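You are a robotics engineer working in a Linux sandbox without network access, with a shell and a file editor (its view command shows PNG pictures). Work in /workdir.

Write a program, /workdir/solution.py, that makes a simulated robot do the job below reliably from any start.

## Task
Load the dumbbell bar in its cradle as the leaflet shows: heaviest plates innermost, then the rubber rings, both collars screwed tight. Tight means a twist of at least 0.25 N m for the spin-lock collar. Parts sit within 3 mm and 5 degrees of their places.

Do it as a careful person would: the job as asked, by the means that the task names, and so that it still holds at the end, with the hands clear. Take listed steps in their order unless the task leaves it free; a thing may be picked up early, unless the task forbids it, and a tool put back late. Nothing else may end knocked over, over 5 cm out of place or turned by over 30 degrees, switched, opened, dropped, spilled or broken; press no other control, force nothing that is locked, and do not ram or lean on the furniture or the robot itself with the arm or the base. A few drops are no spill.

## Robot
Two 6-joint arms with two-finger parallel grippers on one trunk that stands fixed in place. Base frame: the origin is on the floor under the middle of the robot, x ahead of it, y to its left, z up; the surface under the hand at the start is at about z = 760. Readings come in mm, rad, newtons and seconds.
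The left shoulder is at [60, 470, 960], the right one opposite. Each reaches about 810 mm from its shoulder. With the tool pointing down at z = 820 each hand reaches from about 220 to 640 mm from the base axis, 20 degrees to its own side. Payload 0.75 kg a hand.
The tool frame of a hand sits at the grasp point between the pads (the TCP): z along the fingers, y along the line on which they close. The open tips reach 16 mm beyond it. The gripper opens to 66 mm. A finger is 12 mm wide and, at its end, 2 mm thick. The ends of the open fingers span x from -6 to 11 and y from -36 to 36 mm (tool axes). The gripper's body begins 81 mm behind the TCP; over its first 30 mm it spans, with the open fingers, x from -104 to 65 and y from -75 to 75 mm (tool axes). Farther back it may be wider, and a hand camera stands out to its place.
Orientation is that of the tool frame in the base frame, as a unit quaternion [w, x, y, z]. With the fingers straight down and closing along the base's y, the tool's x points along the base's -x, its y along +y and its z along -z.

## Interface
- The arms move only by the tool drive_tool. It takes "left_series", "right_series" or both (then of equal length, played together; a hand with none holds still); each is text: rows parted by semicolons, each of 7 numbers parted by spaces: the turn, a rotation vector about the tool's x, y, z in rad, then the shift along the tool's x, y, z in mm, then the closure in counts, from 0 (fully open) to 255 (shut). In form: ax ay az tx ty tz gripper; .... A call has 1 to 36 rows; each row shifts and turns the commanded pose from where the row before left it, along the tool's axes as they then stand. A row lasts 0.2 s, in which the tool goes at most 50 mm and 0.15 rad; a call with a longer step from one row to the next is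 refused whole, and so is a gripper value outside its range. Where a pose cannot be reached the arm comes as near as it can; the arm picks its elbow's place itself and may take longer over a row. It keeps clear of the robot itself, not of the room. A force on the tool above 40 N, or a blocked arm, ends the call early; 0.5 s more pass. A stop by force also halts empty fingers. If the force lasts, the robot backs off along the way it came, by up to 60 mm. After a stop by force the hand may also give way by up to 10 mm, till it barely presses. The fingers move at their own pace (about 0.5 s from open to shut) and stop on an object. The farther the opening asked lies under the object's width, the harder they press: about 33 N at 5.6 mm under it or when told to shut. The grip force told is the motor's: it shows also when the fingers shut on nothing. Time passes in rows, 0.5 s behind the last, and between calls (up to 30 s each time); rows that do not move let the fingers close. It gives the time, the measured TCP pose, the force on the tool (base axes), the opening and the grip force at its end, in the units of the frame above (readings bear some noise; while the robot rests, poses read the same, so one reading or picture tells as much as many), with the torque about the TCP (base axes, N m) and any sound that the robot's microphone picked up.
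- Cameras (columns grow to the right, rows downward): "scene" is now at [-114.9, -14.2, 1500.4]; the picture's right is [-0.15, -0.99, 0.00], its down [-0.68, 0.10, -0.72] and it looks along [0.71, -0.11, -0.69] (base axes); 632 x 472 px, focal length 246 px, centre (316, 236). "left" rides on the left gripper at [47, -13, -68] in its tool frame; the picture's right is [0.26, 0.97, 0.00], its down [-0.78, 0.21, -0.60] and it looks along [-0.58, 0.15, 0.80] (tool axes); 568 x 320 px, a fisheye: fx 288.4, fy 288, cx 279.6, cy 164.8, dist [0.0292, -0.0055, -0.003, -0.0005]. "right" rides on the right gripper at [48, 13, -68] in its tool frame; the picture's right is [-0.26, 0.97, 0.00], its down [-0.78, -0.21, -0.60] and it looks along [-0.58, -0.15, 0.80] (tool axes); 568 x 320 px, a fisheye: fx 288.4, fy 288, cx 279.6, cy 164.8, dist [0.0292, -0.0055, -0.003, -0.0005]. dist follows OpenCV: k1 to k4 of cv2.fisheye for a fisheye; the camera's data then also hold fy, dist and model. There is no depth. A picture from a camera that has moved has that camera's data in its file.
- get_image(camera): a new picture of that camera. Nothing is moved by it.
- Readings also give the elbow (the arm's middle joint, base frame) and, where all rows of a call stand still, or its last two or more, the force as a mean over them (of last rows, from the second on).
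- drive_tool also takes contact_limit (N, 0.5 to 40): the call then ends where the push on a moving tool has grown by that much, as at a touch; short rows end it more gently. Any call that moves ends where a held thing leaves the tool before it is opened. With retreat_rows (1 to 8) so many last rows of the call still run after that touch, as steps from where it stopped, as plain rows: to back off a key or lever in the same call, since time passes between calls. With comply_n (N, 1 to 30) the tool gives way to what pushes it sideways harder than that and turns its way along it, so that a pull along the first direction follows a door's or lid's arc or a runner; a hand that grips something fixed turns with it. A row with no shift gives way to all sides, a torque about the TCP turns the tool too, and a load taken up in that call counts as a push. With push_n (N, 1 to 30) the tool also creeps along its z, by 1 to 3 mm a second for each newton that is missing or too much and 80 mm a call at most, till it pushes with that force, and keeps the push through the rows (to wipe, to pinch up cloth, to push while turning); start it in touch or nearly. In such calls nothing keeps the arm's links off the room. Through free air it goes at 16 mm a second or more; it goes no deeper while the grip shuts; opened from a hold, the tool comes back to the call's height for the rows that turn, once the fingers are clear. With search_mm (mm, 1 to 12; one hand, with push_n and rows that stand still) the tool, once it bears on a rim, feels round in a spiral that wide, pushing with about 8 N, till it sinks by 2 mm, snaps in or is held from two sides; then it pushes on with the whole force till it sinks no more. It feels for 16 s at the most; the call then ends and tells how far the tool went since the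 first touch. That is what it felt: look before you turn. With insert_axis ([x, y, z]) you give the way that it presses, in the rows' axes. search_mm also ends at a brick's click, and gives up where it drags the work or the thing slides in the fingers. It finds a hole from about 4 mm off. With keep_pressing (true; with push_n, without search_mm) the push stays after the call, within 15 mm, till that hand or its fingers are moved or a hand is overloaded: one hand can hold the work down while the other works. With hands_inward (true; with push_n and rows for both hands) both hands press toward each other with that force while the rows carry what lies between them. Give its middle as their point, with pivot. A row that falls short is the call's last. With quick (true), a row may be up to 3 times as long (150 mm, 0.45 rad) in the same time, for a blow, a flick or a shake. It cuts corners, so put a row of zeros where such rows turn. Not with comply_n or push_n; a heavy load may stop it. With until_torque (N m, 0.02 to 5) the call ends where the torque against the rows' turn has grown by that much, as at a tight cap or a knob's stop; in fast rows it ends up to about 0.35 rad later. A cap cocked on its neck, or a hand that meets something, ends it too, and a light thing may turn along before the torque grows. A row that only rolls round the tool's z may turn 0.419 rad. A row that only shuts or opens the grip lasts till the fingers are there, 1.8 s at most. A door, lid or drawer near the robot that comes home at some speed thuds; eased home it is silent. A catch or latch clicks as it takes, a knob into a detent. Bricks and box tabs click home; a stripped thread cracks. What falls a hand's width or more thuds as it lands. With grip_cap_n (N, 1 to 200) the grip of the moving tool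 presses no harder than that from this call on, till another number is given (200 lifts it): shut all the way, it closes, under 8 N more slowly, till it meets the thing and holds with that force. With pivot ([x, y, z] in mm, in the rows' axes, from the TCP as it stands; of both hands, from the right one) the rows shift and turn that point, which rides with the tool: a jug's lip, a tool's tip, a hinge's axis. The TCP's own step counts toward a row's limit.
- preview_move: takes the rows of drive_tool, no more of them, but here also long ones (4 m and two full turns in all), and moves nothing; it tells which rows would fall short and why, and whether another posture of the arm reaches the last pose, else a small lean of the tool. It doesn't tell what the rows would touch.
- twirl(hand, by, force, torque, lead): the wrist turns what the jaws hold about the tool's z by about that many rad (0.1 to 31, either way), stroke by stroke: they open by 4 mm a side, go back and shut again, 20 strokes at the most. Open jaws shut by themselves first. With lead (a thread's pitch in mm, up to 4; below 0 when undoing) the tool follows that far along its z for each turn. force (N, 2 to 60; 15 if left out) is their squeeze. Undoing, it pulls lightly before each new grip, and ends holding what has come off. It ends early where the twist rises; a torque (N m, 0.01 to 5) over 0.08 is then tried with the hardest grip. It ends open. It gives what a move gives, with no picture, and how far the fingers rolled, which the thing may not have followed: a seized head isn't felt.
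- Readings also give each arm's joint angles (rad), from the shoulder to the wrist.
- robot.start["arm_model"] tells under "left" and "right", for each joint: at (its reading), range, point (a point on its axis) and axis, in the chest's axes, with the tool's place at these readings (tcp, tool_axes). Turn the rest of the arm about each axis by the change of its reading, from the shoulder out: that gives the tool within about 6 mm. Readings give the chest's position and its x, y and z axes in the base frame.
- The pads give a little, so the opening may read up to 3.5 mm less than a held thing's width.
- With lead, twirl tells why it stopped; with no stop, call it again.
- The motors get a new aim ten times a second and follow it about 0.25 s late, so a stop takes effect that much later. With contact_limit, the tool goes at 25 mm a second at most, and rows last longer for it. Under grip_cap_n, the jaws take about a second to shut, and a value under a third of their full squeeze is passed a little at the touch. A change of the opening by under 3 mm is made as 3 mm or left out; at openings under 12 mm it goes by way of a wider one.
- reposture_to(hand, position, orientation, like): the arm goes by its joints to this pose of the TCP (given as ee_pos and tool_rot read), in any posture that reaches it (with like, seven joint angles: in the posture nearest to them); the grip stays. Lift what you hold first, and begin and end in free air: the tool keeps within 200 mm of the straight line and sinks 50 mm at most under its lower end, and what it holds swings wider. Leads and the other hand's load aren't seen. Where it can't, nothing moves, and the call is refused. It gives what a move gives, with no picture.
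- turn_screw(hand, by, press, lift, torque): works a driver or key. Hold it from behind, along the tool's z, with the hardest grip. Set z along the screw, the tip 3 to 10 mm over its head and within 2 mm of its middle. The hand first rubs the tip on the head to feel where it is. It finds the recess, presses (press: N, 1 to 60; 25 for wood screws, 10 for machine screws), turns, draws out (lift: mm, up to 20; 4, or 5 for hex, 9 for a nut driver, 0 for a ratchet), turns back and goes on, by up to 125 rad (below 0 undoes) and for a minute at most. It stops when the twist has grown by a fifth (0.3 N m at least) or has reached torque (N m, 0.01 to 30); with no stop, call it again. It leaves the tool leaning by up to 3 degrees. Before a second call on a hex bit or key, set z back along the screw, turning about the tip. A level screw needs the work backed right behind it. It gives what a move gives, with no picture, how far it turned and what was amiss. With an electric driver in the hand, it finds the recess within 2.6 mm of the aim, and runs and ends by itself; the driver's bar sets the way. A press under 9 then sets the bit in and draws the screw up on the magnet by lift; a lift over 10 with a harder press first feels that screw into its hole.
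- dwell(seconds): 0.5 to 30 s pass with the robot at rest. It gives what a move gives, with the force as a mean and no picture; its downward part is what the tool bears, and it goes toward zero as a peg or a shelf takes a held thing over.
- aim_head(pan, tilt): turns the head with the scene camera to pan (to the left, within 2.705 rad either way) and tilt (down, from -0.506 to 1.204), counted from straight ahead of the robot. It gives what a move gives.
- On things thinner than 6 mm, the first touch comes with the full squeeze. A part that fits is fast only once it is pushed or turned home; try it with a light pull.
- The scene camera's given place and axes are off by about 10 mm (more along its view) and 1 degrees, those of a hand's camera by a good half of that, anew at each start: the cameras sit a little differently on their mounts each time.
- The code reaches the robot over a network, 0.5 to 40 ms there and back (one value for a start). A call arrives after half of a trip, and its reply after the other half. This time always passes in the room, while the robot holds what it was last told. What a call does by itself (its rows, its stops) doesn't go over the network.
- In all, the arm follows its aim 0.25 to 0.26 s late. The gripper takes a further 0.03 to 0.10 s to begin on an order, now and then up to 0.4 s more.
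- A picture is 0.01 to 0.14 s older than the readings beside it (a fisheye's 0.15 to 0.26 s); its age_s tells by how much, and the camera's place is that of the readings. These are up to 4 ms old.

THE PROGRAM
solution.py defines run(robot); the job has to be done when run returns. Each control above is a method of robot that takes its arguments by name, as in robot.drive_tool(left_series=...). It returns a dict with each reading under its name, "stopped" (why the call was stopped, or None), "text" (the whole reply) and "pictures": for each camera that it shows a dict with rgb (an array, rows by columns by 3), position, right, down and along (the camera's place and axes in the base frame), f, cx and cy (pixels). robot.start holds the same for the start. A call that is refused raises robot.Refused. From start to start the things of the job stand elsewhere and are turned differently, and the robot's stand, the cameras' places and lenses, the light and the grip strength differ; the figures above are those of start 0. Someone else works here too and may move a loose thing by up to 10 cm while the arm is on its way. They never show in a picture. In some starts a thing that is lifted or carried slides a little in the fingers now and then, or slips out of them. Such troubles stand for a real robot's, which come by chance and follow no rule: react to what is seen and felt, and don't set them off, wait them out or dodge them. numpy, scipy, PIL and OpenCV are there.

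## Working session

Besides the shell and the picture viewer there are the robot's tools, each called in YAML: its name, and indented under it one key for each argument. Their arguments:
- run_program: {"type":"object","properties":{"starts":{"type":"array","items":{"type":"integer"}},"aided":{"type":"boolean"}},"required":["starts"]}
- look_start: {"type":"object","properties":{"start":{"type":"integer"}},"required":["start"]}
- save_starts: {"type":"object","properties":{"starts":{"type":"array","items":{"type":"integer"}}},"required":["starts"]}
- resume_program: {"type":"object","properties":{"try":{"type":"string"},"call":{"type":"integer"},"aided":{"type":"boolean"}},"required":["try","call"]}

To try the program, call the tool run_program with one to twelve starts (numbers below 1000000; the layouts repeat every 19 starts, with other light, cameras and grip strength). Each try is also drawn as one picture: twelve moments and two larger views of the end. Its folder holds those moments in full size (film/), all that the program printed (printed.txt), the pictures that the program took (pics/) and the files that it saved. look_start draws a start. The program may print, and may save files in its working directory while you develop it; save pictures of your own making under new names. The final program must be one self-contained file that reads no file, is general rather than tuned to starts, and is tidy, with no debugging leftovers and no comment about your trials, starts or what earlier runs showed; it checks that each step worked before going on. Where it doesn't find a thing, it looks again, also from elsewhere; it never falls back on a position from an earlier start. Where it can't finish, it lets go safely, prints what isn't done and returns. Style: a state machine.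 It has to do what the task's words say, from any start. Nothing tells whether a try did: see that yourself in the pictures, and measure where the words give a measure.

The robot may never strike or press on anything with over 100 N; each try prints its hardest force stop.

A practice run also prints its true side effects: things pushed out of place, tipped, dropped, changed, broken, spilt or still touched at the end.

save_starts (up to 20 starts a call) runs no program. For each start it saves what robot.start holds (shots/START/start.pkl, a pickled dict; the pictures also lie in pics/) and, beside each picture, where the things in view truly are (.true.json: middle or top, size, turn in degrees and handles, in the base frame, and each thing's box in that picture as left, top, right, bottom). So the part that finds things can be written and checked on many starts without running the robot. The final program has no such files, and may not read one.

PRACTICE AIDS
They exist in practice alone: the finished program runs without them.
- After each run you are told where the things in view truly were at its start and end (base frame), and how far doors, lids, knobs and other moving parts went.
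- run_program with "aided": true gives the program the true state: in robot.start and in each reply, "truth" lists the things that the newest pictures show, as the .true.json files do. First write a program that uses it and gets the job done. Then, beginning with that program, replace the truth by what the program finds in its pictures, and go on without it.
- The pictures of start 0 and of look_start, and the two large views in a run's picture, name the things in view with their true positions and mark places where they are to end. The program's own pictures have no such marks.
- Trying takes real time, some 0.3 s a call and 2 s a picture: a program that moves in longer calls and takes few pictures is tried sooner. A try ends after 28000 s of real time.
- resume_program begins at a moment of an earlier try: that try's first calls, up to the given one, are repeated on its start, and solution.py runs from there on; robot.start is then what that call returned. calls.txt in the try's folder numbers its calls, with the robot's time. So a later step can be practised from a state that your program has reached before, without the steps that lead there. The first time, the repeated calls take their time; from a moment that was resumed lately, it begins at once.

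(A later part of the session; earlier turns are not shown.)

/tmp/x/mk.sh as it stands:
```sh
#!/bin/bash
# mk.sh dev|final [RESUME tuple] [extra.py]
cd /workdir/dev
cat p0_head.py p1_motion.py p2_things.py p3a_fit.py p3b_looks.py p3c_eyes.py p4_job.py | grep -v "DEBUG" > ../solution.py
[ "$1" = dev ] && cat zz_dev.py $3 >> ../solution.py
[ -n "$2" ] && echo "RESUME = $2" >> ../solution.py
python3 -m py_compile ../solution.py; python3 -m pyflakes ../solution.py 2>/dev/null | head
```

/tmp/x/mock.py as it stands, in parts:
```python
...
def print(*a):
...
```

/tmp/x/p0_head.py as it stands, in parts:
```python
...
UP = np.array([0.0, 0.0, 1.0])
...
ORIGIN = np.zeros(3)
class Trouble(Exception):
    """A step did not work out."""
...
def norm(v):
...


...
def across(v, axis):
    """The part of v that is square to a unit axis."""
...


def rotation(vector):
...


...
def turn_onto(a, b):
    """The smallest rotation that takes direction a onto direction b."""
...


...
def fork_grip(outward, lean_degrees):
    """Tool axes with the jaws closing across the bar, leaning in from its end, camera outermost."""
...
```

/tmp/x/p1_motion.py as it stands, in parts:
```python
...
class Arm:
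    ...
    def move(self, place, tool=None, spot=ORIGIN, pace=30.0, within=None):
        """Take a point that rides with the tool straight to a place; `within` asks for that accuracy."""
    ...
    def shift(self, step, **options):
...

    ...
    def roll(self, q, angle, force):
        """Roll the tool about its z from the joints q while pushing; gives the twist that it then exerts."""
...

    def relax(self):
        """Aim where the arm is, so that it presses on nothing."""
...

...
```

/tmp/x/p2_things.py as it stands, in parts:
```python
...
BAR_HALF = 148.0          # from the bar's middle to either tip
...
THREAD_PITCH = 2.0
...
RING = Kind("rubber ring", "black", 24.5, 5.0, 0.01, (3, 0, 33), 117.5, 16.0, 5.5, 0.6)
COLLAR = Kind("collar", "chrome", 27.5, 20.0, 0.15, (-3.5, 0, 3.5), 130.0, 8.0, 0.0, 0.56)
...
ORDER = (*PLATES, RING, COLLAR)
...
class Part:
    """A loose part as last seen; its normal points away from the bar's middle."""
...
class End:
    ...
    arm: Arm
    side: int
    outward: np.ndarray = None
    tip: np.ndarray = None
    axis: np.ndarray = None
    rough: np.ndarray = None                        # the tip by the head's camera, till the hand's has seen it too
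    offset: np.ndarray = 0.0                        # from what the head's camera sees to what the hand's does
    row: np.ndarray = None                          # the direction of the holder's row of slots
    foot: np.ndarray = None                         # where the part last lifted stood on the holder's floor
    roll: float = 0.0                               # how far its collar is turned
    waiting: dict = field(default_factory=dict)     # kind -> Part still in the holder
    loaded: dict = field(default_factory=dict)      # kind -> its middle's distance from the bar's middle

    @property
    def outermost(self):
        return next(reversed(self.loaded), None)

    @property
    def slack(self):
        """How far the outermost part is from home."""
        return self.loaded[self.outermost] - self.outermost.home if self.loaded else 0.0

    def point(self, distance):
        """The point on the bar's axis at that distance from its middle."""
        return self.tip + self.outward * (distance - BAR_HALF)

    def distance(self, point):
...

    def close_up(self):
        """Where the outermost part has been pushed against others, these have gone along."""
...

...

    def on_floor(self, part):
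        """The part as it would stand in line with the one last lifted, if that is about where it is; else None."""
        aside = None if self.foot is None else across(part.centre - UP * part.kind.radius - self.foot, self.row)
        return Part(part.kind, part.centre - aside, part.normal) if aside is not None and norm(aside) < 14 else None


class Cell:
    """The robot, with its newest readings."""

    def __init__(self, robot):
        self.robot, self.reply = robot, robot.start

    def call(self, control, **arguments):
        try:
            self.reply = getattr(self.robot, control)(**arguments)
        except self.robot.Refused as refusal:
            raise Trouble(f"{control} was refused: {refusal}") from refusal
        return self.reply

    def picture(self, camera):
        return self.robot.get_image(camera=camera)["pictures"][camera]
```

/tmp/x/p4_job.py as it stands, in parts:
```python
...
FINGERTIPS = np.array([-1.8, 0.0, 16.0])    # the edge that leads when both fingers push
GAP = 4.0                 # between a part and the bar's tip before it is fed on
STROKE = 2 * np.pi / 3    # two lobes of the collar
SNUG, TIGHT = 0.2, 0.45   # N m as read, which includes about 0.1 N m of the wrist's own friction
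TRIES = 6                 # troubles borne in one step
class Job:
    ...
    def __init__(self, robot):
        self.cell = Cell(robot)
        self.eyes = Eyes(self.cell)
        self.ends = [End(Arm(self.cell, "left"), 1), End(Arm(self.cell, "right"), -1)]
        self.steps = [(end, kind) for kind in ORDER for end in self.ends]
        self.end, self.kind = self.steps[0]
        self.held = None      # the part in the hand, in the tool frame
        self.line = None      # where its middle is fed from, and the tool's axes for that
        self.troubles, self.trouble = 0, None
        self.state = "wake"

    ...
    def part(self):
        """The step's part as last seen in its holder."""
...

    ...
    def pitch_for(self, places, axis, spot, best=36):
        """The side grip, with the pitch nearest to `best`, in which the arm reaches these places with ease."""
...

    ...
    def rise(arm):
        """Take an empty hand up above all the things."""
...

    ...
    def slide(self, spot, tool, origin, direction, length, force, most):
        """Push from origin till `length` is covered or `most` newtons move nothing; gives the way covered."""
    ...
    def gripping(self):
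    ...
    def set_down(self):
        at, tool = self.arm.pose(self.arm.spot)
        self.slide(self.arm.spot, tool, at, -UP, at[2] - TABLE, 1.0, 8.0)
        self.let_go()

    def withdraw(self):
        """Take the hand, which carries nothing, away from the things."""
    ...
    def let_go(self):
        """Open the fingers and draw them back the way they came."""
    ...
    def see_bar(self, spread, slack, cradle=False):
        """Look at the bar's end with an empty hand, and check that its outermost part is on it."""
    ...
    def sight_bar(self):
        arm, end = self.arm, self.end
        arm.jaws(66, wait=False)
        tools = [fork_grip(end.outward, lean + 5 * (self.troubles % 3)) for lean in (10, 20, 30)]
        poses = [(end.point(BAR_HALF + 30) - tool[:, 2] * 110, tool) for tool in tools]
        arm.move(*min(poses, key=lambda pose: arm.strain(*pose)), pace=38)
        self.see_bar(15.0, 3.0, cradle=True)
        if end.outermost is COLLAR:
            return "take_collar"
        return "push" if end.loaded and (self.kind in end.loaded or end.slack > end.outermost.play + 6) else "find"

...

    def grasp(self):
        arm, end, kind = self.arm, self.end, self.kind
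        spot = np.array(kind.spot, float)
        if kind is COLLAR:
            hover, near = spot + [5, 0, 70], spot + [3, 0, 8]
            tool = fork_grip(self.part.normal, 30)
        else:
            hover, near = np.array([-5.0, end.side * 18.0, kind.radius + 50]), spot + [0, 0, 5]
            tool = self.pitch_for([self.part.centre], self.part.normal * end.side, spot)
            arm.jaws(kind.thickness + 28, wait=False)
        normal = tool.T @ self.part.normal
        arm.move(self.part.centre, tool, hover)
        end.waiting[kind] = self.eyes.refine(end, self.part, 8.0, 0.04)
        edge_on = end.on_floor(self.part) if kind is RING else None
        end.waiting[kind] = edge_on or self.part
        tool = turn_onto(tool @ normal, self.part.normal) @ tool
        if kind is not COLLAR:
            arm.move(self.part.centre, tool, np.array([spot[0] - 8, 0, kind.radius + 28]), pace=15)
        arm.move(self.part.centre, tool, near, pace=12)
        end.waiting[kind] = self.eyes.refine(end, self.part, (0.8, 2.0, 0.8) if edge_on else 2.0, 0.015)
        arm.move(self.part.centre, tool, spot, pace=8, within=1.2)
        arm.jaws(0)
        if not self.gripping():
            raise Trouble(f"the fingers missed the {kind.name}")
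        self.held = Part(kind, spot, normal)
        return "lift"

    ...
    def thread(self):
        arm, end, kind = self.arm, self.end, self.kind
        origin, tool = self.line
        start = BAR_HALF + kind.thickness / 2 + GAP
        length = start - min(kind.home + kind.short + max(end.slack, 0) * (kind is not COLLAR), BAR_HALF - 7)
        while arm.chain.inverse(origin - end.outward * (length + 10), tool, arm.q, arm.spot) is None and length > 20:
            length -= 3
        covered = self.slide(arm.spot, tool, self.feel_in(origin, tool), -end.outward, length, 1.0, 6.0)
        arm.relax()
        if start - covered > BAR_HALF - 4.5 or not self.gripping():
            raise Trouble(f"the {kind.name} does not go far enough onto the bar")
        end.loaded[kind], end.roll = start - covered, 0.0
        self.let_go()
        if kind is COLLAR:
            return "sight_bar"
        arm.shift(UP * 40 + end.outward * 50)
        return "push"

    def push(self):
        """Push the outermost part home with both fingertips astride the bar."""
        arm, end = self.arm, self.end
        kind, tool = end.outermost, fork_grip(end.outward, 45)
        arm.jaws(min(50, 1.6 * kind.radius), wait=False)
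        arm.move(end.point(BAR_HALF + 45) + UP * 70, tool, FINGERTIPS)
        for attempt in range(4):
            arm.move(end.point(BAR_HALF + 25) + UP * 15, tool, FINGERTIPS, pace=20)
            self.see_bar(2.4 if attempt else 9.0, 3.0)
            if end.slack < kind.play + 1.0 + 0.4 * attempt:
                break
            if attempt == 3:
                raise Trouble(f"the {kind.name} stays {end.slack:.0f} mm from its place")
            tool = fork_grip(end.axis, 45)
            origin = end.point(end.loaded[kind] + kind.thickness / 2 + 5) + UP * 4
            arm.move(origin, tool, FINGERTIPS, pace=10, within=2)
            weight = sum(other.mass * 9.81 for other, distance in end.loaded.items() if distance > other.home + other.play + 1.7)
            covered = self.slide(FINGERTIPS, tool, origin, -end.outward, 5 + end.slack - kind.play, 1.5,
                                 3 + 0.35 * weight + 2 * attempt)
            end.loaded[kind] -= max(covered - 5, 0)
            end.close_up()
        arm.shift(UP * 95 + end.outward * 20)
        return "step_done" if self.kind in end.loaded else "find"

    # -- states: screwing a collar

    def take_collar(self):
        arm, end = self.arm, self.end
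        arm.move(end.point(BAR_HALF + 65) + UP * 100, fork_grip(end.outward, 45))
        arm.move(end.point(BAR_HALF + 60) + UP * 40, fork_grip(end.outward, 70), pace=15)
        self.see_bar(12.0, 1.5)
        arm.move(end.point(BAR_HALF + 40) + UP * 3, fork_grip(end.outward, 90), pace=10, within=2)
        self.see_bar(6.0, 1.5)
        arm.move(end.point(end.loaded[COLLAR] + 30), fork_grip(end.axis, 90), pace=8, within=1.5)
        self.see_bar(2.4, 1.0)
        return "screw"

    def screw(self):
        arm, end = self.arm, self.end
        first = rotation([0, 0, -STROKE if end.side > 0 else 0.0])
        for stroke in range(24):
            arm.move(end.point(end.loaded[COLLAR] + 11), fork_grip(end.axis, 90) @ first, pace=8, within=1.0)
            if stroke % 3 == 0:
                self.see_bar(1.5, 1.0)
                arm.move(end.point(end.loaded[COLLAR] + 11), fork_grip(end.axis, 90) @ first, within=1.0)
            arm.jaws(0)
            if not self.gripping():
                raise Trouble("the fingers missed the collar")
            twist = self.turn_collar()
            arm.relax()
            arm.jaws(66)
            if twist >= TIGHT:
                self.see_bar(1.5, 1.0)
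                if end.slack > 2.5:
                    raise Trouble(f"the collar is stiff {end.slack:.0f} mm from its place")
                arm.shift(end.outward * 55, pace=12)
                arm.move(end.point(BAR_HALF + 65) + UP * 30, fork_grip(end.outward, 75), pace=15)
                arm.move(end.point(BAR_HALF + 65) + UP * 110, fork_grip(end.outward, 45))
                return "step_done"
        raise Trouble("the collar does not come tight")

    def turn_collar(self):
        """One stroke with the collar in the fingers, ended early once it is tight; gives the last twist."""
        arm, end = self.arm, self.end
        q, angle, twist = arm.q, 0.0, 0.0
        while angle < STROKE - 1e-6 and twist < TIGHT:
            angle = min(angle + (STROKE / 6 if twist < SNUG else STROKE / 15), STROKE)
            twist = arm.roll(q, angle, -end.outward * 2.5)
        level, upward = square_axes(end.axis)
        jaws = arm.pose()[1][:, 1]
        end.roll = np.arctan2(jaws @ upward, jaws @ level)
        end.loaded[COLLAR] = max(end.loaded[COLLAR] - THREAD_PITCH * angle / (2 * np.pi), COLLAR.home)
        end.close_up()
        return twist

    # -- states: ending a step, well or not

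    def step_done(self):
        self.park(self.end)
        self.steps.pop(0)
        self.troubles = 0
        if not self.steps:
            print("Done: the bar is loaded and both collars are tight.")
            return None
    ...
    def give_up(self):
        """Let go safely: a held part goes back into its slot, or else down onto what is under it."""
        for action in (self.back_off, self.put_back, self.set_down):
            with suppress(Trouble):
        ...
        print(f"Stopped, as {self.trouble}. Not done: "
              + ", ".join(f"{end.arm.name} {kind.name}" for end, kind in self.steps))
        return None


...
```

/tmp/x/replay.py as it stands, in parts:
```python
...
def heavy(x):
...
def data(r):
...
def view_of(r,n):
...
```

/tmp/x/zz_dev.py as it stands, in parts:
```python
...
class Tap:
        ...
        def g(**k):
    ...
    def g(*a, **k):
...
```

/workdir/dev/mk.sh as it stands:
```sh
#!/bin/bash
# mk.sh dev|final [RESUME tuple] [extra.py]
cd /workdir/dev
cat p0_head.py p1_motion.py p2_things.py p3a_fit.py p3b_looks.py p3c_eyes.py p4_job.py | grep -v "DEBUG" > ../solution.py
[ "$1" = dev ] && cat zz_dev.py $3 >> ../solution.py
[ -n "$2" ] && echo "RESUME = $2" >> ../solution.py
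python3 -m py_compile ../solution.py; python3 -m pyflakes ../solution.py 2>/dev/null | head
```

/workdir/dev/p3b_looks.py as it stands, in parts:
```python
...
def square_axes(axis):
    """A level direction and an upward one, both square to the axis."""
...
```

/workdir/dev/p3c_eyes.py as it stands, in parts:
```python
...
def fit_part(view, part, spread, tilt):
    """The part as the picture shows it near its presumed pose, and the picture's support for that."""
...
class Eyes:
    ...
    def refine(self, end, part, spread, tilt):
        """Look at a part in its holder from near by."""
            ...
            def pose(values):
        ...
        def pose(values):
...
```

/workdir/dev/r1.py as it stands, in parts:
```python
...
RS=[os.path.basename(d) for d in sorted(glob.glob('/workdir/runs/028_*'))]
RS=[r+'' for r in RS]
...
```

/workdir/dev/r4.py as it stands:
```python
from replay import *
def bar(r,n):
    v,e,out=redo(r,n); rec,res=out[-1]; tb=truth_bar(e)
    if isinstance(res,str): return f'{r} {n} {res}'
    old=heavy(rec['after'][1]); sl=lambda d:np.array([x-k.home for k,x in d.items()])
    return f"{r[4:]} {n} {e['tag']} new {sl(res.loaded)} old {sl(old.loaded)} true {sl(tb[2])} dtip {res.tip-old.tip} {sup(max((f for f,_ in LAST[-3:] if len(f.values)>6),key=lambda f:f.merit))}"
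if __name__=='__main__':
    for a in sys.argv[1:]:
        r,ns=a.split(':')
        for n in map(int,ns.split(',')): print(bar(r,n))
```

View /workdir/runs/029_start13/film.png

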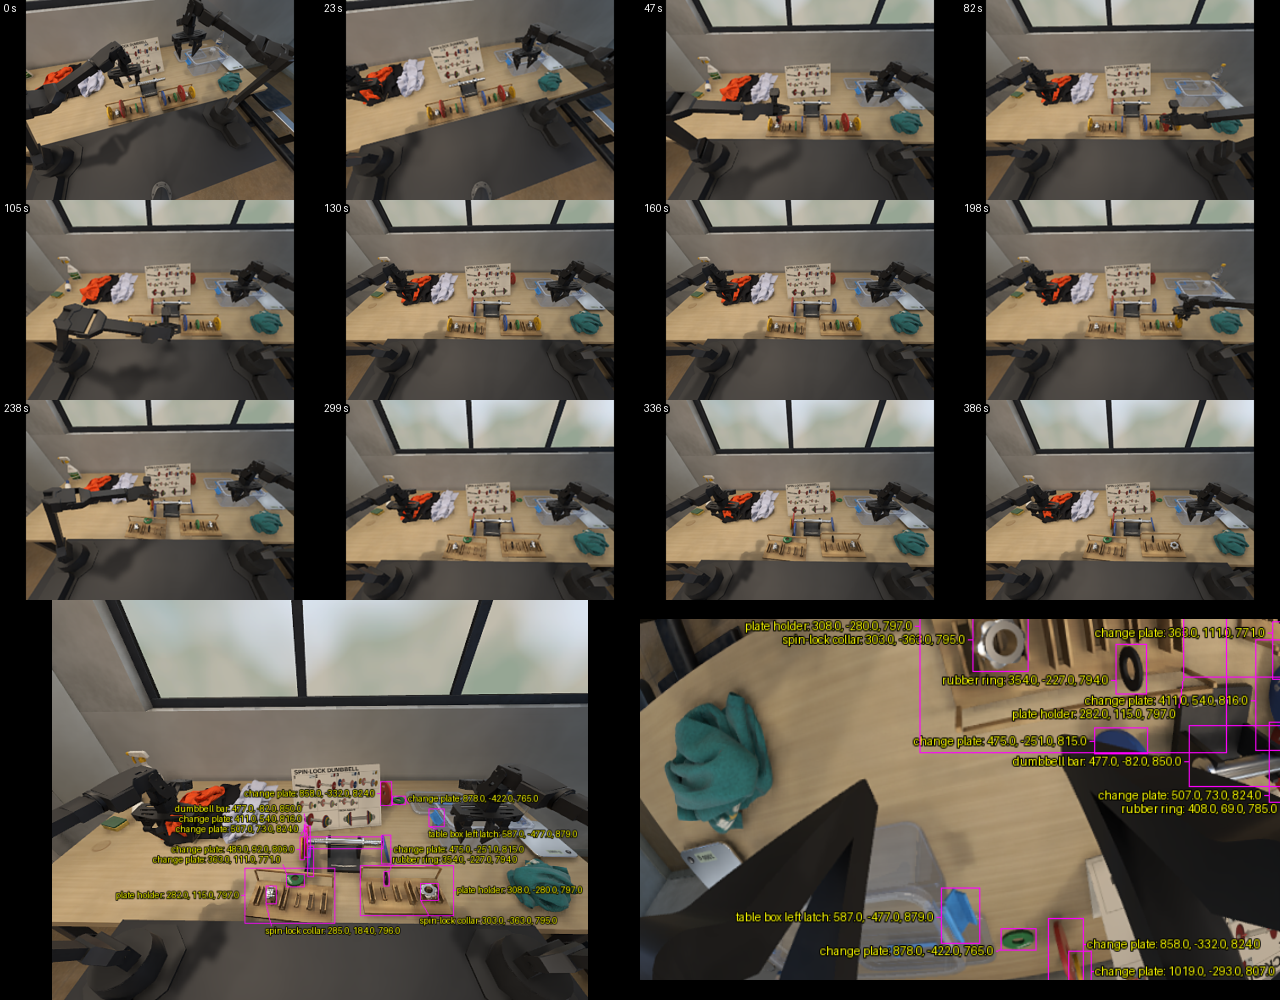

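```bash
cd /workdir
for d in runs/028_*; do echo -n "${d#runs/028_}: "; grep -E "roll #|step_done.*collar" $d/out.txt | awk '/step_done/{printf " || "; next} {split($5,a,"="); if (a[2]>0.17) {match($0,/bar \[[^]]*\] y-?[0-9]+ t[0-9]+/); s=substr($0,RSTART,RLENGTH); sub(/.* t/,"t",s); printf "%s:%s/%s ", $3,a[2],s}}'; echo; done | cut -c1-260
```

```text
start0: 20:0.59/t0  || 20:0.66/t0  || 
start1: 20:0.57/t0  || 20:0.67/t0  || 
start11: 80:None/t0 60:0.24/t0 68:0.4/t1 76:0.62/t1  || 40:0.18/t0 60:0.18/t0 20:0.61/t0  || 
start13: 20:0.21/t2 28:0.49/t2  || 20:0.66/t0  || 
start14: 
start17: 20:0.46/t3  || 80:0.18/t0 20:0.52/t0  || 
start2: 
start3: 40:0.29/t0 48:0.45/t1 20:0.51/t3  || 20:0.63/t0  || 
start4: 20:0.59/t2  || 20:0.68/t1  || 
start5: 120:0.19/t0 20:0.6/t2  || 20:0.62/t0  || 
start6: 20:0.88/t9  || 
start7: 120:None/t2 40:0.19/t0 60:0.3/t0 88:0.62/t3  || 80:0.18/t0 20:0.66/t0  || 
```

```bash
cd /workdir/dev; python3 - <<'E'
s=open('p4_job.py').read()
def rep(a,b):
    global s
    assert s.count(a)==1,(a,s.count(a)); s=s.replace(a,b)
def between(a,b,new):
    global s
    i=s.index(a); j=s.index(b,i); s=s[:i]+new+s[j:]
rep('''STROKE = 2 * np.pi / 3    # two lobes of the collar
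''','''LOBE = np.pi / 3          # from one lobe of the collar to the next
STROKE = 2 * LOBE
''')
rep('''        self.steps = [(end, kind) for kind in ORDER for end in self.ends]
''','''        self.steps = [(end, kind) for kind in ORDER for end in self.ends] + [(self.ends[0], COLLAR)]
''')
rep('''end.slack > end.outermost.play + 6) else "find"''','''end.slack > end.outermost.play + 3) else "find"''')
between('''    def grasp(self):''','''        arm.move(self.part.centre, tool, spot, pace=8, within=1.2)''','''    def grasp(self):
        arm, end, kind = self.arm, self.end, self.kind
        spot, sighted = np.array(kind.spot, float), self.part.centre
        if kind is COLLAR:
            hover, near, spreads = spot + [5, 0, 70], spot + [3, 0, 8], (8.0, 4.5)
            tool = fork_grip(self.part.normal, 30)
        else:
            hover, near, spreads = np.array([-5.0, end.side * 18.0, kind.radius + 50]), spot + [0, 0, 5], (8.0, 2.0)
            tool = self.pitch_for([self.part.centre], self.part.normal * end.side, spot)
            arm.jaws(kind.thickness + 28, wait=False)
        if kind is RING:    # seen edge on it tells little of its depth, so that is taken from the plate before it
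            end.waiting[kind], spreads = end.like_last(self.part), ((2.0, 7.0, 2.0), (0.8, 2.0, 0.8))
        normal = tool.T @ self.part.normal
        arm.move(self.part.centre, tool, hover)
        end.waiting[kind] = self.eyes.refine(end, self.part, spreads[0], 0.04)
        tool = turn_onto(tool @ normal, self.part.normal) @ tool
        if kind is not COLLAR:
            arm.move(self.part.centre, tool, np.array([spot[0] - 8, 0, kind.radius + 28]), pace=15)
        arm.move(self.part.centre, tool, near, pace=12)
        end.waiting[kind] = self.eyes.refine(end, self.part, spreads[1], 0.015)
        end.parallax = self.part.centre - sighted
''')
rep('''        if start - covered > BAR_HALF - 4.5 or not self.gripping():''','''        if start - covered > BAR_HALF - 4.5 or not self.gripping():''')
between('''        arm.move(end.point(BAR_HALF + 45) + UP * 70, tool, FINGERTIPS)''','''        arm.shift(UP * 95 + end.outward * 20)''','''        arm.move(end.point(BAR_HALF + 45) + UP * 70, tool, FINGERTIPS)
        extra, reached = 0.0, False
        for attempt in range(5):
            arm.move(end.point(BAR_HALF + 25) + UP * 15, tool, FINGERTIPS, pace=20)
            self.see_bar(2.4 if attempt else 9.0, 3.0)
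            left = end.slack - kind.play
            if left < 1.0 + 0.4 * attempt:
                break
            if attempt == 4:
                raise Trouble(f"the {kind.name} stays {end.slack:.0f} mm from its place")
            extra = min(extra + 0.8 * left * reached, 7.0)      # the fingers end that much short of where they seem
            tool, length = fork_grip(end.axis, 45), 5 + left + extra
            origin = end.point(end.loaded[kind] + kind.thickness / 2 + 5) + UP * 4
            arm.move(origin, tool, FINGERTIPS, pace=10, within=2)
            most = 3 + 0.35 * end.loose_weight + 2 * attempt
            covered = self.slide(FINGERTIPS, tool, origin, -end.outward, length, 1.5, most)
            reached = covered > length - 1.0
            end.loaded[kind] -= max(covered - 5 - extra, 0)
            end.close_up()
''')
between('''    def take_collar(self):''','''    # -- states: ending a step''','''    def take_collar(self):
        arm, end = self.arm, self.end
        arm.move(end.point(BAR_HALF + 65) + UP * 100, fork_grip(end.outward, 45))
        arm.move(end.point(BAR_HALF + 42) + UP * 50, fork_grip(end.outward, 68), pace=15)
        self.see_bar(12.0, 1.5)
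        arm.move(end.point(BAR_HALF + 29) + UP * 3, fork_grip(end.outward, 90), pace=10, within=2)
        self.see_bar(6.0, 1.5)
        arm.move(end.point(end.loaded[COLLAR] + 28), fork_grip(end.axis, 90), pace=8, within=1.5)
        self.see_bar(2.4, 1.0)
        return "screw"

    def screw(self):
        """Turn the collar till two grips in a row find it tight.

        While the other end is open, the collar is only started on its thread, lest a jolt shake that end's load off.
        """
        end, tight = self.end, False
        alone = any(COLLAR not in other.loaded for other in self.ends)
        for stroke in range(30):
            if stroke % 3 == 0:
                self.face_collar()
                self.see_bar(1.5, 1.0)
                if alone and end.slack < 8.0:
                    return "leave_collar"
            was_tight, tight = tight, self.turn_collar(gently=tight) >= TIGHT
            if was_tight and tight:
                self.see_bar(1.5, 1.0)
                if end.slack > 2.0:
                    raise Trouble(f"the collar is stiff {end.slack:.0f} mm from its place")
                return "leave_collar"
        raise Trouble("the collar does not come tight")

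    def face_collar(self):
        """Put the open fingers round the collar, in line with its lobes; gives the turn that the wrist has left."""
        end = self.end
        used = (end.roll + 0.15) % LOBE - 0.15
        tool = fork_grip(end.axis, 90) @ rotation([0, 0, used - STROKE * (end.side > 0)])
        self.arm.move(end.point(end.loaded[COLLAR] + 11), tool, pace=8, within=1.0)
        return STROKE - used

    def turn_collar(self, gently):
        """One stroke, ended early once the collar is tight; gives the last twist."""
        arm, end = self.arm, self.end
        stroke = self.face_collar()
        arm.jaws(0)
        if not self.gripping():
            raise Trouble("the fingers missed the collar")
        q, angle, twist = arm.q, 0.0, 0.0
        while angle < stroke - 0.05 and twist < TIGHT:
            angle = min(angle + (0.1 if gently or twist > SNUG else LOBE / 3), stroke)
            twist = arm.roll(q, angle, -end.outward * 2.5)
        level, upward = square_axes(end.axis)
        jaws = arm.pose()[1][:, 1]
        end.roll = np.arctan2(jaws @ upward, jaws @ level)
        end.loaded[COLLAR] = max(end.loaded[COLLAR] - THREAD_PITCH * angle / (2 * np.pi), COLLAR.home)
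        end.close_up()
        arm.relax()
        arm.jaws(66)
        return twist

    def leave_collar(self):
        arm, end = self.arm, self.end
        arm.shift(end.outward * (BAR_HALF + 27 - end.distance(arm.pose()[0])), pace=12)
        arm.move(end.point(BAR_HALF + 42) + UP * 50, fork_grip(end.outward, 68), pace=15)
        arm.move(end.point(BAR_HALF + 65) + UP * 110, fork_grip(end.outward, 45))
        return "step_done"

''')
rep('''        self.let_go()
        self.rise(arm)
        return "find"''','''        self.let_go()
        self.rise(arm)
        return "sight_bar"''')
rep('''              + ", ".join(f"{end.arm.name} {kind.name}" for end, kind in self.steps))''','''              + ", ".join(dict.fromkeys(f"{end.arm.name} {kind.name}" for end, kind in self.steps)))''')
open('p4_job.py','w').write(s)

s=open('p2_things.py').read()
rep('''    foot: np.ndarray = None                         # where the part last lifted stood on the holder's floor
''','''    foot: np.ndarray = None                         # where the part last lifted stood on the holder's floor
    parallax: np.ndarray = 0.0                      # from where that part seemed from afar to where from near by
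''')
rep('''    def point(self, distance):''','''    @property
    def loose_weight(self):
        """The weight of the parts that have yet to slide."""
        return sum(kind.mass * 9.81 for kind, distance in self.loaded.items() if distance > kind.home + kind.play + 1)

    def point(self, distance):''')
between('''    def on_floor(self, part):''','''class Cell:''','''    def like_last(self, part):
        """Where a part seen from afar will be from near by: in line with the one last lifted, unless clearly not."""
        centre = part.centre + self.parallax
        aside = ORIGIN if self.foot is None else across(centre - UP * part.kind.radius - self.foot, self.row)
        return Part(part.kind, centre - aside * (norm(aside) < 14), part.normal)


''')
open('p2_things.py','w').write(s)
E
cat mock.py; cat > r5.py <<'E'
from r1 import *
# ring prior by like_last vs. the recorded truth
for r in RS:
    P,M,V=data(r); par={}; 
    for i,x in enumerate(V):
        cam=P[x['n']]['cam']
        if x['name']=='find' and x['out']: par[cam,'f']=x['out'][2]
        if x['name']=='refine' and x['out'] and 'ring' not in x['tag']: par[cam]=x['out'][2]-par[cam,'f']
        if x['name']=='refine' and 'ring' in x['tag'] and x['args'][3]==8.0:
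            end=heavy(x['args'][1]); end.parallax=par[cam]; end.arm=type('A',(),dict(name=cam)); part=heavy(x['args'][2]); p=end.like_last(part)
            v,e=view_of(r,x['n']); f,s=fit_part(v,p,(2,7,2),0.04)
            out=f"{r[4:]} {cam[0]} {x['n']} aside {p.centre-part.centre-end.parallax} moved {f.centre-p.centre} {s:.2f}"
            y=V[i+1]
            if y['name']=='refine':
                v,e=view_of(r,y['n']); g,s=fit_part(v,f,(.8,2,.8),0.015); out+=f" near moved {g.centre-f.centre} {s:.2f}"+(f" vs old {g.centre-y['out'][2]}" if y['out'] else '')
            print(out)
E
export OMP_NUM_THREADS=1; python3 r5.py
```

```text
"""kinematic dry run over all layouts: mock.py [starts]"""
import sys,pickle,json,glob; sys.path.insert(0,'/workdir/dev')
DEBUG=None
for f in ('p0_head','p1_motion','p2_things','p3a_fit','p3b_looks','p3c_eyes','p4_job'): exec(compile(open(f'/workdir/dev/{f}.py').read(),f+'.py','exec'))
np.set_printoptions(precision=1,suppress=True,linewidth=220)
class R:
    Refused=RuntimeError
def go(s,seed,putback):
    rng=np.random.default_rng(seed); r=R(); r.start=pickle.load(open(f'/workdir/shots/{s}/start.pkl','rb'))
    T=[t for f in glob.glob(f'/workdir/shots/{s}/pics/*.true.json') for t in json.load(open(f))['things']]
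    B=np.array({11:(475,170,850.),13:(475,-80,850.),14:(475,-80,850.),17:(525,-30,850.)}.get(s,(475,70,850.) if s in(1,5,6,7,8,12,18) else (525,20,850.)))
    Q={}; W={}; note={}
    def mx(k,v,tag):
        if v>note.get(k,(-1e9,))[0]: note[k]=(round(float(v),2),tag)
    Arm.q=property(lambda a: Q.setdefault(a.name,np.array(a.reading('joint angles'))[a.chain.live]).copy())
    Arm.width=property(lambda a: W.get(a.name,66)); Arm.lead=lambda a,q,w: np.zeros(6); Arm.flex=lambda a,q,f,sp: np.zeros(6)
    def send(a,aims,rest=1,**o):
        for q in aims:
            tag=f'{a.name[0]}:{job.state}:{job.kind.look}'
            if q[1]<a.q[1]-2e-3: mx('liftload',a.shoulder_load(a.q),tag)
            mx('step',np.abs(q-a.q).max(),tag); mx('-q4',-q[4],tag); mx('-q2',-q[2],tag); mx('q3',abs(q[3]),tag)
            mx('limit',-np.min(np.r_[q-a.chain.range[:,0],a.chain.range[:,1]-q]),tag)
            Q[a.name]=q.copy(); a.aim=q
            if job.held and job.state in('thread',) and job.kind is not COLLAR:
                t=a.pose()[1]; mx('pitchdev',np.degrees(norm(rotation_vector(t@job.line[1].T))),tag); mx('normdev',np.degrees(norm(np.cross(t[:,1],job.line[1][:,1]))),tag)
            if job.held and job.kind is not COLLAR: mx('pitch',np.degrees(np.arccos(-a.pose()[1][2,2])),tag)
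    Arm.send=send; Arm.anchor=lambda a: None; Cell.call=lambda *a,**k: None
    def jaws(a,o,wait=True): W[a.name]=o if o else (50 if job.kind is COLLAR else job.kind.thickness)
    Arm.jaws=jaws; Arm.roll=lambda a,q,angle,f: 0.5
    err={h:rng.normal(size=3)*0.04 for h in('left','right')}; off={h:rng.normal(size=3)*4 for h in err}
    def E(a): t=a.pose()[1]; return t@np.cross(err[a.name],[0,0,200.])+off[a.name]+rng.normal(size=3), rotation(t@err[a.name]).T
    def true(end,k):
        name={RING:'rubber ring',COLLAR:'spin-lock collar'}.get(k,'change plate')
        c=[t for t in T if t['name']==name and abs(t['size'][0]-2*k.radius)<2 and (t['centre'][1]-B[1])*end.side>0]
        if c: return np.array(c[0]['centre'])
        i=([BLUE,GREEN,RING,RED,COLLAR,YELLOW] if end.side>0 else [BLUE,RING,GREEN,RED,COLLAR,YELLOW]).index(k)
        return np.array([B[0]-170,B[1]+end.side*(85+46*i),769+k.radius])
    def survey(e,ends):
        h=rng.normal(size=3)*[20,10,3]
        for end in ends:
            end.outward=end.axis=np.array([0,end.side,0.]); end.rough=B+h+end.outward*BAR_HALF; end.tip=end.rough+end.offset
            end.note_row([Part(k,true(end,k)+h,end.outward) for k in PLATES if k not in end.loaded])
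    def see(e,end,p,*a): d,t=E(end.arm); return Part(p.kind,true(end,p.kind)-d,t@end.outward)
    def bar(v,end,*a,**k):
        d,t=E(end.arm); end.tip=B+end.outward*BAR_HALF-d; end.axis=t@end.outward
        if end.rough is not None: end.offset,end.rough=end.tip-end.rough,None
        if end.outermost is COLLAR and job.state=='screw': end.loaded[COLLAR]=130
        return Fit(None,0,np.ones(99,bool),np.array([end.outermost.look if end.loaded else '']*99))
    Eyes.survey=survey; Eyes.find=Eyes.refine=see; Eyes.look=lambda *a: None; Eyes.fit_held=staticmethod(lambda v,h: h); Eyes.fit_bar=staticmethod(bar)
    Eyes.calibrate=lambda e,a: e.mounts.update({a.name:0})
    job=Job(r); done=set()
    while job.state:
        job.state=job.advance()
        if putback and job.state=='thread' and (job.end.side,job.kind) not in done: done.add((job.end.side,job.kind)); job.troubles=3; job.state='recover'
    print(s,seed,' '.join(f'{k}={v[0]}({v[1]})' for k,v in note.items() if v[0]>dict(liftload=12.05,step=.5,q3=1.45,limit=-.1,pitchdev=9,normdev=1.5,pitch=58)[k] ) if 0 else ' '.join(f'{k}={v[0]}({v[1]})' for k,v in note.items() if v[0]>{'liftload':12.1,'step':.5,'q3':2.1,'limit':-.1,'pitchdev':9,'normdev':1.5,'pitch':52,'-q4':-.3,'-q2':-.45}[k]))
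_p=print
def print(*a):
    if not str(a[0]).startswith('Done'): _p(*a)
pb=int(sys.argv[1]); n=int(sys.argv[2])
for s in map(int,sys.argv[3:]):
    for seed in range(n): go(s,seed+s*100,pb)
start0 l 429 aside [ 3.5  0.  -4.2] moved [ 0.9 -2.2  0.1] 0.94 near moved [-0.9  0.  -0.6] 0.94 vs old [ 0.3 -0.  -0.1]
start0 r 473 aside [ 2.5 -0.1 -5.2] moved [-0.1  1.1  1.7] 0.95 near moved [-0.6  0.4 -0.6] 0.89 vs old [-0.6 -0.   0.5]
start1 l 469 aside [ 0.6 -0.  -2.1] moved [ 1.2 -3.2 -0.3] 0.90 near moved [-0.4  0.9 -0.5] 0.90 vs old [ 1.4  0.2 -0.4]
start1 r 625 aside [ 0.1 -0.  -1.3] moved [0.7 0.9 2. ] 0.95 near moved [-0.7 -0.  -1.1] 0.90 vs old [ 0.5 -0.1  0.3]
start11 l 488 aside [ 6.2 -0.1 -3.9] moved [ 1.2 -2.3  1.3] 0.93 near moved [-1.4 -0.9 -0.6] 0.96 vs old [0.1 0.  0.2]
start11 r 532 aside [-3.4  0.  -0.5] moved [1.4 2.7 2.7] 0.93 near moved [-0.6 -0.3 -1.1] 0.90 vs old [ 1.3 -0.1  1.9]
start13 l 481 aside [ 3.   0.  -3.8] moved [ 0.8  1.2 -1. ] 0.90 near moved [-0.1 -2.3  1.2] 0.92 vs old [ 0.8  0.2 -0.5]
start13 r 539 aside [ 0.  -0.  -1.3] moved [2.2 0.6 0.6] 0.92 near moved [-0.5  0.1 -0.2] 0.90 vs old [ 1.8 -0.2 -0.4]
start14 l 451 aside [ 1.9  0.  -3.9] moved [-0.2 -1.1 -2.4] 0.93 near moved [-0.3 -0.5 -0. ] 0.89 vs old [-0.6 -0.  -2.3]
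start14 r 501 aside [ 7.5 -0.1 -6. ] moved [-3.1  5.  -1.8] 0.93 near moved [-0.6 -1.   0.5] 0.90 vs old [-1.5  0.2  0.7]
start14 r 518 aside [0. 0. 0.] moved [ 2.5  4.4 -0. ] 0.95 near moved [-0.5 -0.9 -1.5] 0.85 vs old [-4.2  0.7  2.9]
start17 l 527 aside [ 7.8 -0.1 -8.2] moved [0.1 3.8 1.4] 0.90 near moved [-0.  -3.4  0.3] 0.95 vs old [-0.2 -0.1  0.3]
start17 r 579 aside [-4.8  0.1 -3.2] moved [-0.2  2.9  1.9] 0.91
start17 r 593 aside [-1.3  0.  -3.5] moved [0.5 2.1 1.4] 0.91 near moved [0.2 1.8 0.8] 0.93 vs old [20.1 -4.8 -8.6]
start17 r 612 aside [-0.4  0.  -6.1] moved [0.3 7.2 0.1] 0.82 near moved [-0.2  0.1  0.1] 0.90 vs old [ 0.2 -0.1 -0.2]
start3 l 491 aside [ 3.7  0.  -5.5] moved [ 0.7 -3.9  1.9] 0.94 near moved [-0.7  0.6 -1. ] 0.96 vs old [ 0.  -0.   0.3]
start3 l 507 aside [0. 0. 0.] moved [ 0.2 -3.1  0.1] 0.92 near moved [-0.6  0.2 -1.3] 0.91 vs old [-2.7 -0.2  1.6]
start3 r 564 aside [-1.3  0.  -1.5] moved [0.9 1.8 2.4] 0.92 near moved [-0.5  0.3 -1. ] 0.89 vs old [ 0.6 -0.2  1.1]
start4 l 430 aside [ 6.7 -0.1 -6.1] moved [ 0.2 -0.3  1.4] 0.94 near moved [-0.3 -1.4 -0.5] 0.90 vs old [-0.1 -0.   0.2]
start4 r 471 aside [ 0.6  0.  -0.4] moved [-0.   5.2  1. ] 0.79 near moved [ 0.  -1.2  0.2] 0.96 vs old [-0.5  0.   0.2]
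start5 l 465 aside [ 3.6  0.  -4.3] moved [ 0.2  1.3 -0.6] 0.92 near moved [ 0.  -1.7  0.8] 0.94 vs old [ 0.   0.  -0.1]
start5 r 519 aside [ 3.4 -0.  -3.5] moved [0.5 0.8 0.7] 0.90 near moved [-0.2  0.9 -0.4] 0.90 vs old [ 0.3 -0.   0.1]
start6 l 536 aside [-2.1 -0.  -0.4] moved [ -0.1 -12.1   2. ] 0.93 near moved [-0.7  0.4 -0.8] 0.92
start6 l 553 aside [-0.6 -0.  -1.7] moved [-0.9 -9.8  0.5] 0.90 near moved [-0.5 -0.   0.5] 0.82 vs old [-1.6  1.2  0.2]
start6 r 604 aside [ 7.3 -0.  -7.3] moved [-1.9  0.8 -2.4] 0.91 near moved [0.2 1.3 1.6] 0.94 vs old [-1.   0.  -0.9]
start7 l 446 aside [ 2.4  0.  -1. ] moved [ 0.8 -6.5  0.9] 0.93 near moved [-1.   1.8  0.3] 0.94 vs old [-0.2 -0.1  0.5]
start7 r 488 aside [ 1.9 -0.  -5. ] moved [-0.1  2.6 -1.1] 0.92 near moved [-0.2  0.9  0.8] 0.94 vs old [-0.5 -0.  -0.3]
```

```bash
cd /workdir/dev; export OMP_NUM_THREADS=1 OPENBLAS_NUM_THREADS=1; (python3 mock.py 0 2 0 1 11 > /tmp/m1.txt 2>&1 &  python3 mock.py 1 2 13 17 11 > /tmp/m2.txt 2>&1; wait); cat /tmp/m1.txt /tmp/m2.txt | cut -c1-250
```

```text
0 0 
0 1 
1 100 
1 101 
11 1100 
11 1101 -q2=-0.42(r:carry:blue) pitchdev=14.92(r:thread:blue)
13 1300 liftload=12.19(l:put_back:red)
13 1301 liftload=12.19(l:put_back:red) step=0.71(l:put_back:red) -q4=-0.29(r:put_back:yellow)
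17 1700 liftload=12.19(l:put_back:red) step=0.68(r:put_back:red)
17 1701 liftload=12.2(l:put_back:blue) step=0.8(l:put_back:red)
11 1100 liftload=12.2(r:put_back:yellow) step=0.72(r:put_back:yellow) -q4=-0.24(l:put_back:yellow) -q2=-0.2(r:put_back:blue) pitchdev=10.02(r:thread:blue)
11 1101 liftload=12.16(r:put_back:yellow) step=0.7(r:put_back:yellow) -q4=-0.23(l:put_back:yellow) -q2=-0.2(r:put_back:blue) limit=-0.06(r:put_back:blue) pitchdev=15.21(r:thread:blue)
```

```bash
cd /workdir/dev; ./mk.sh dev
```

```text
(no output)
```

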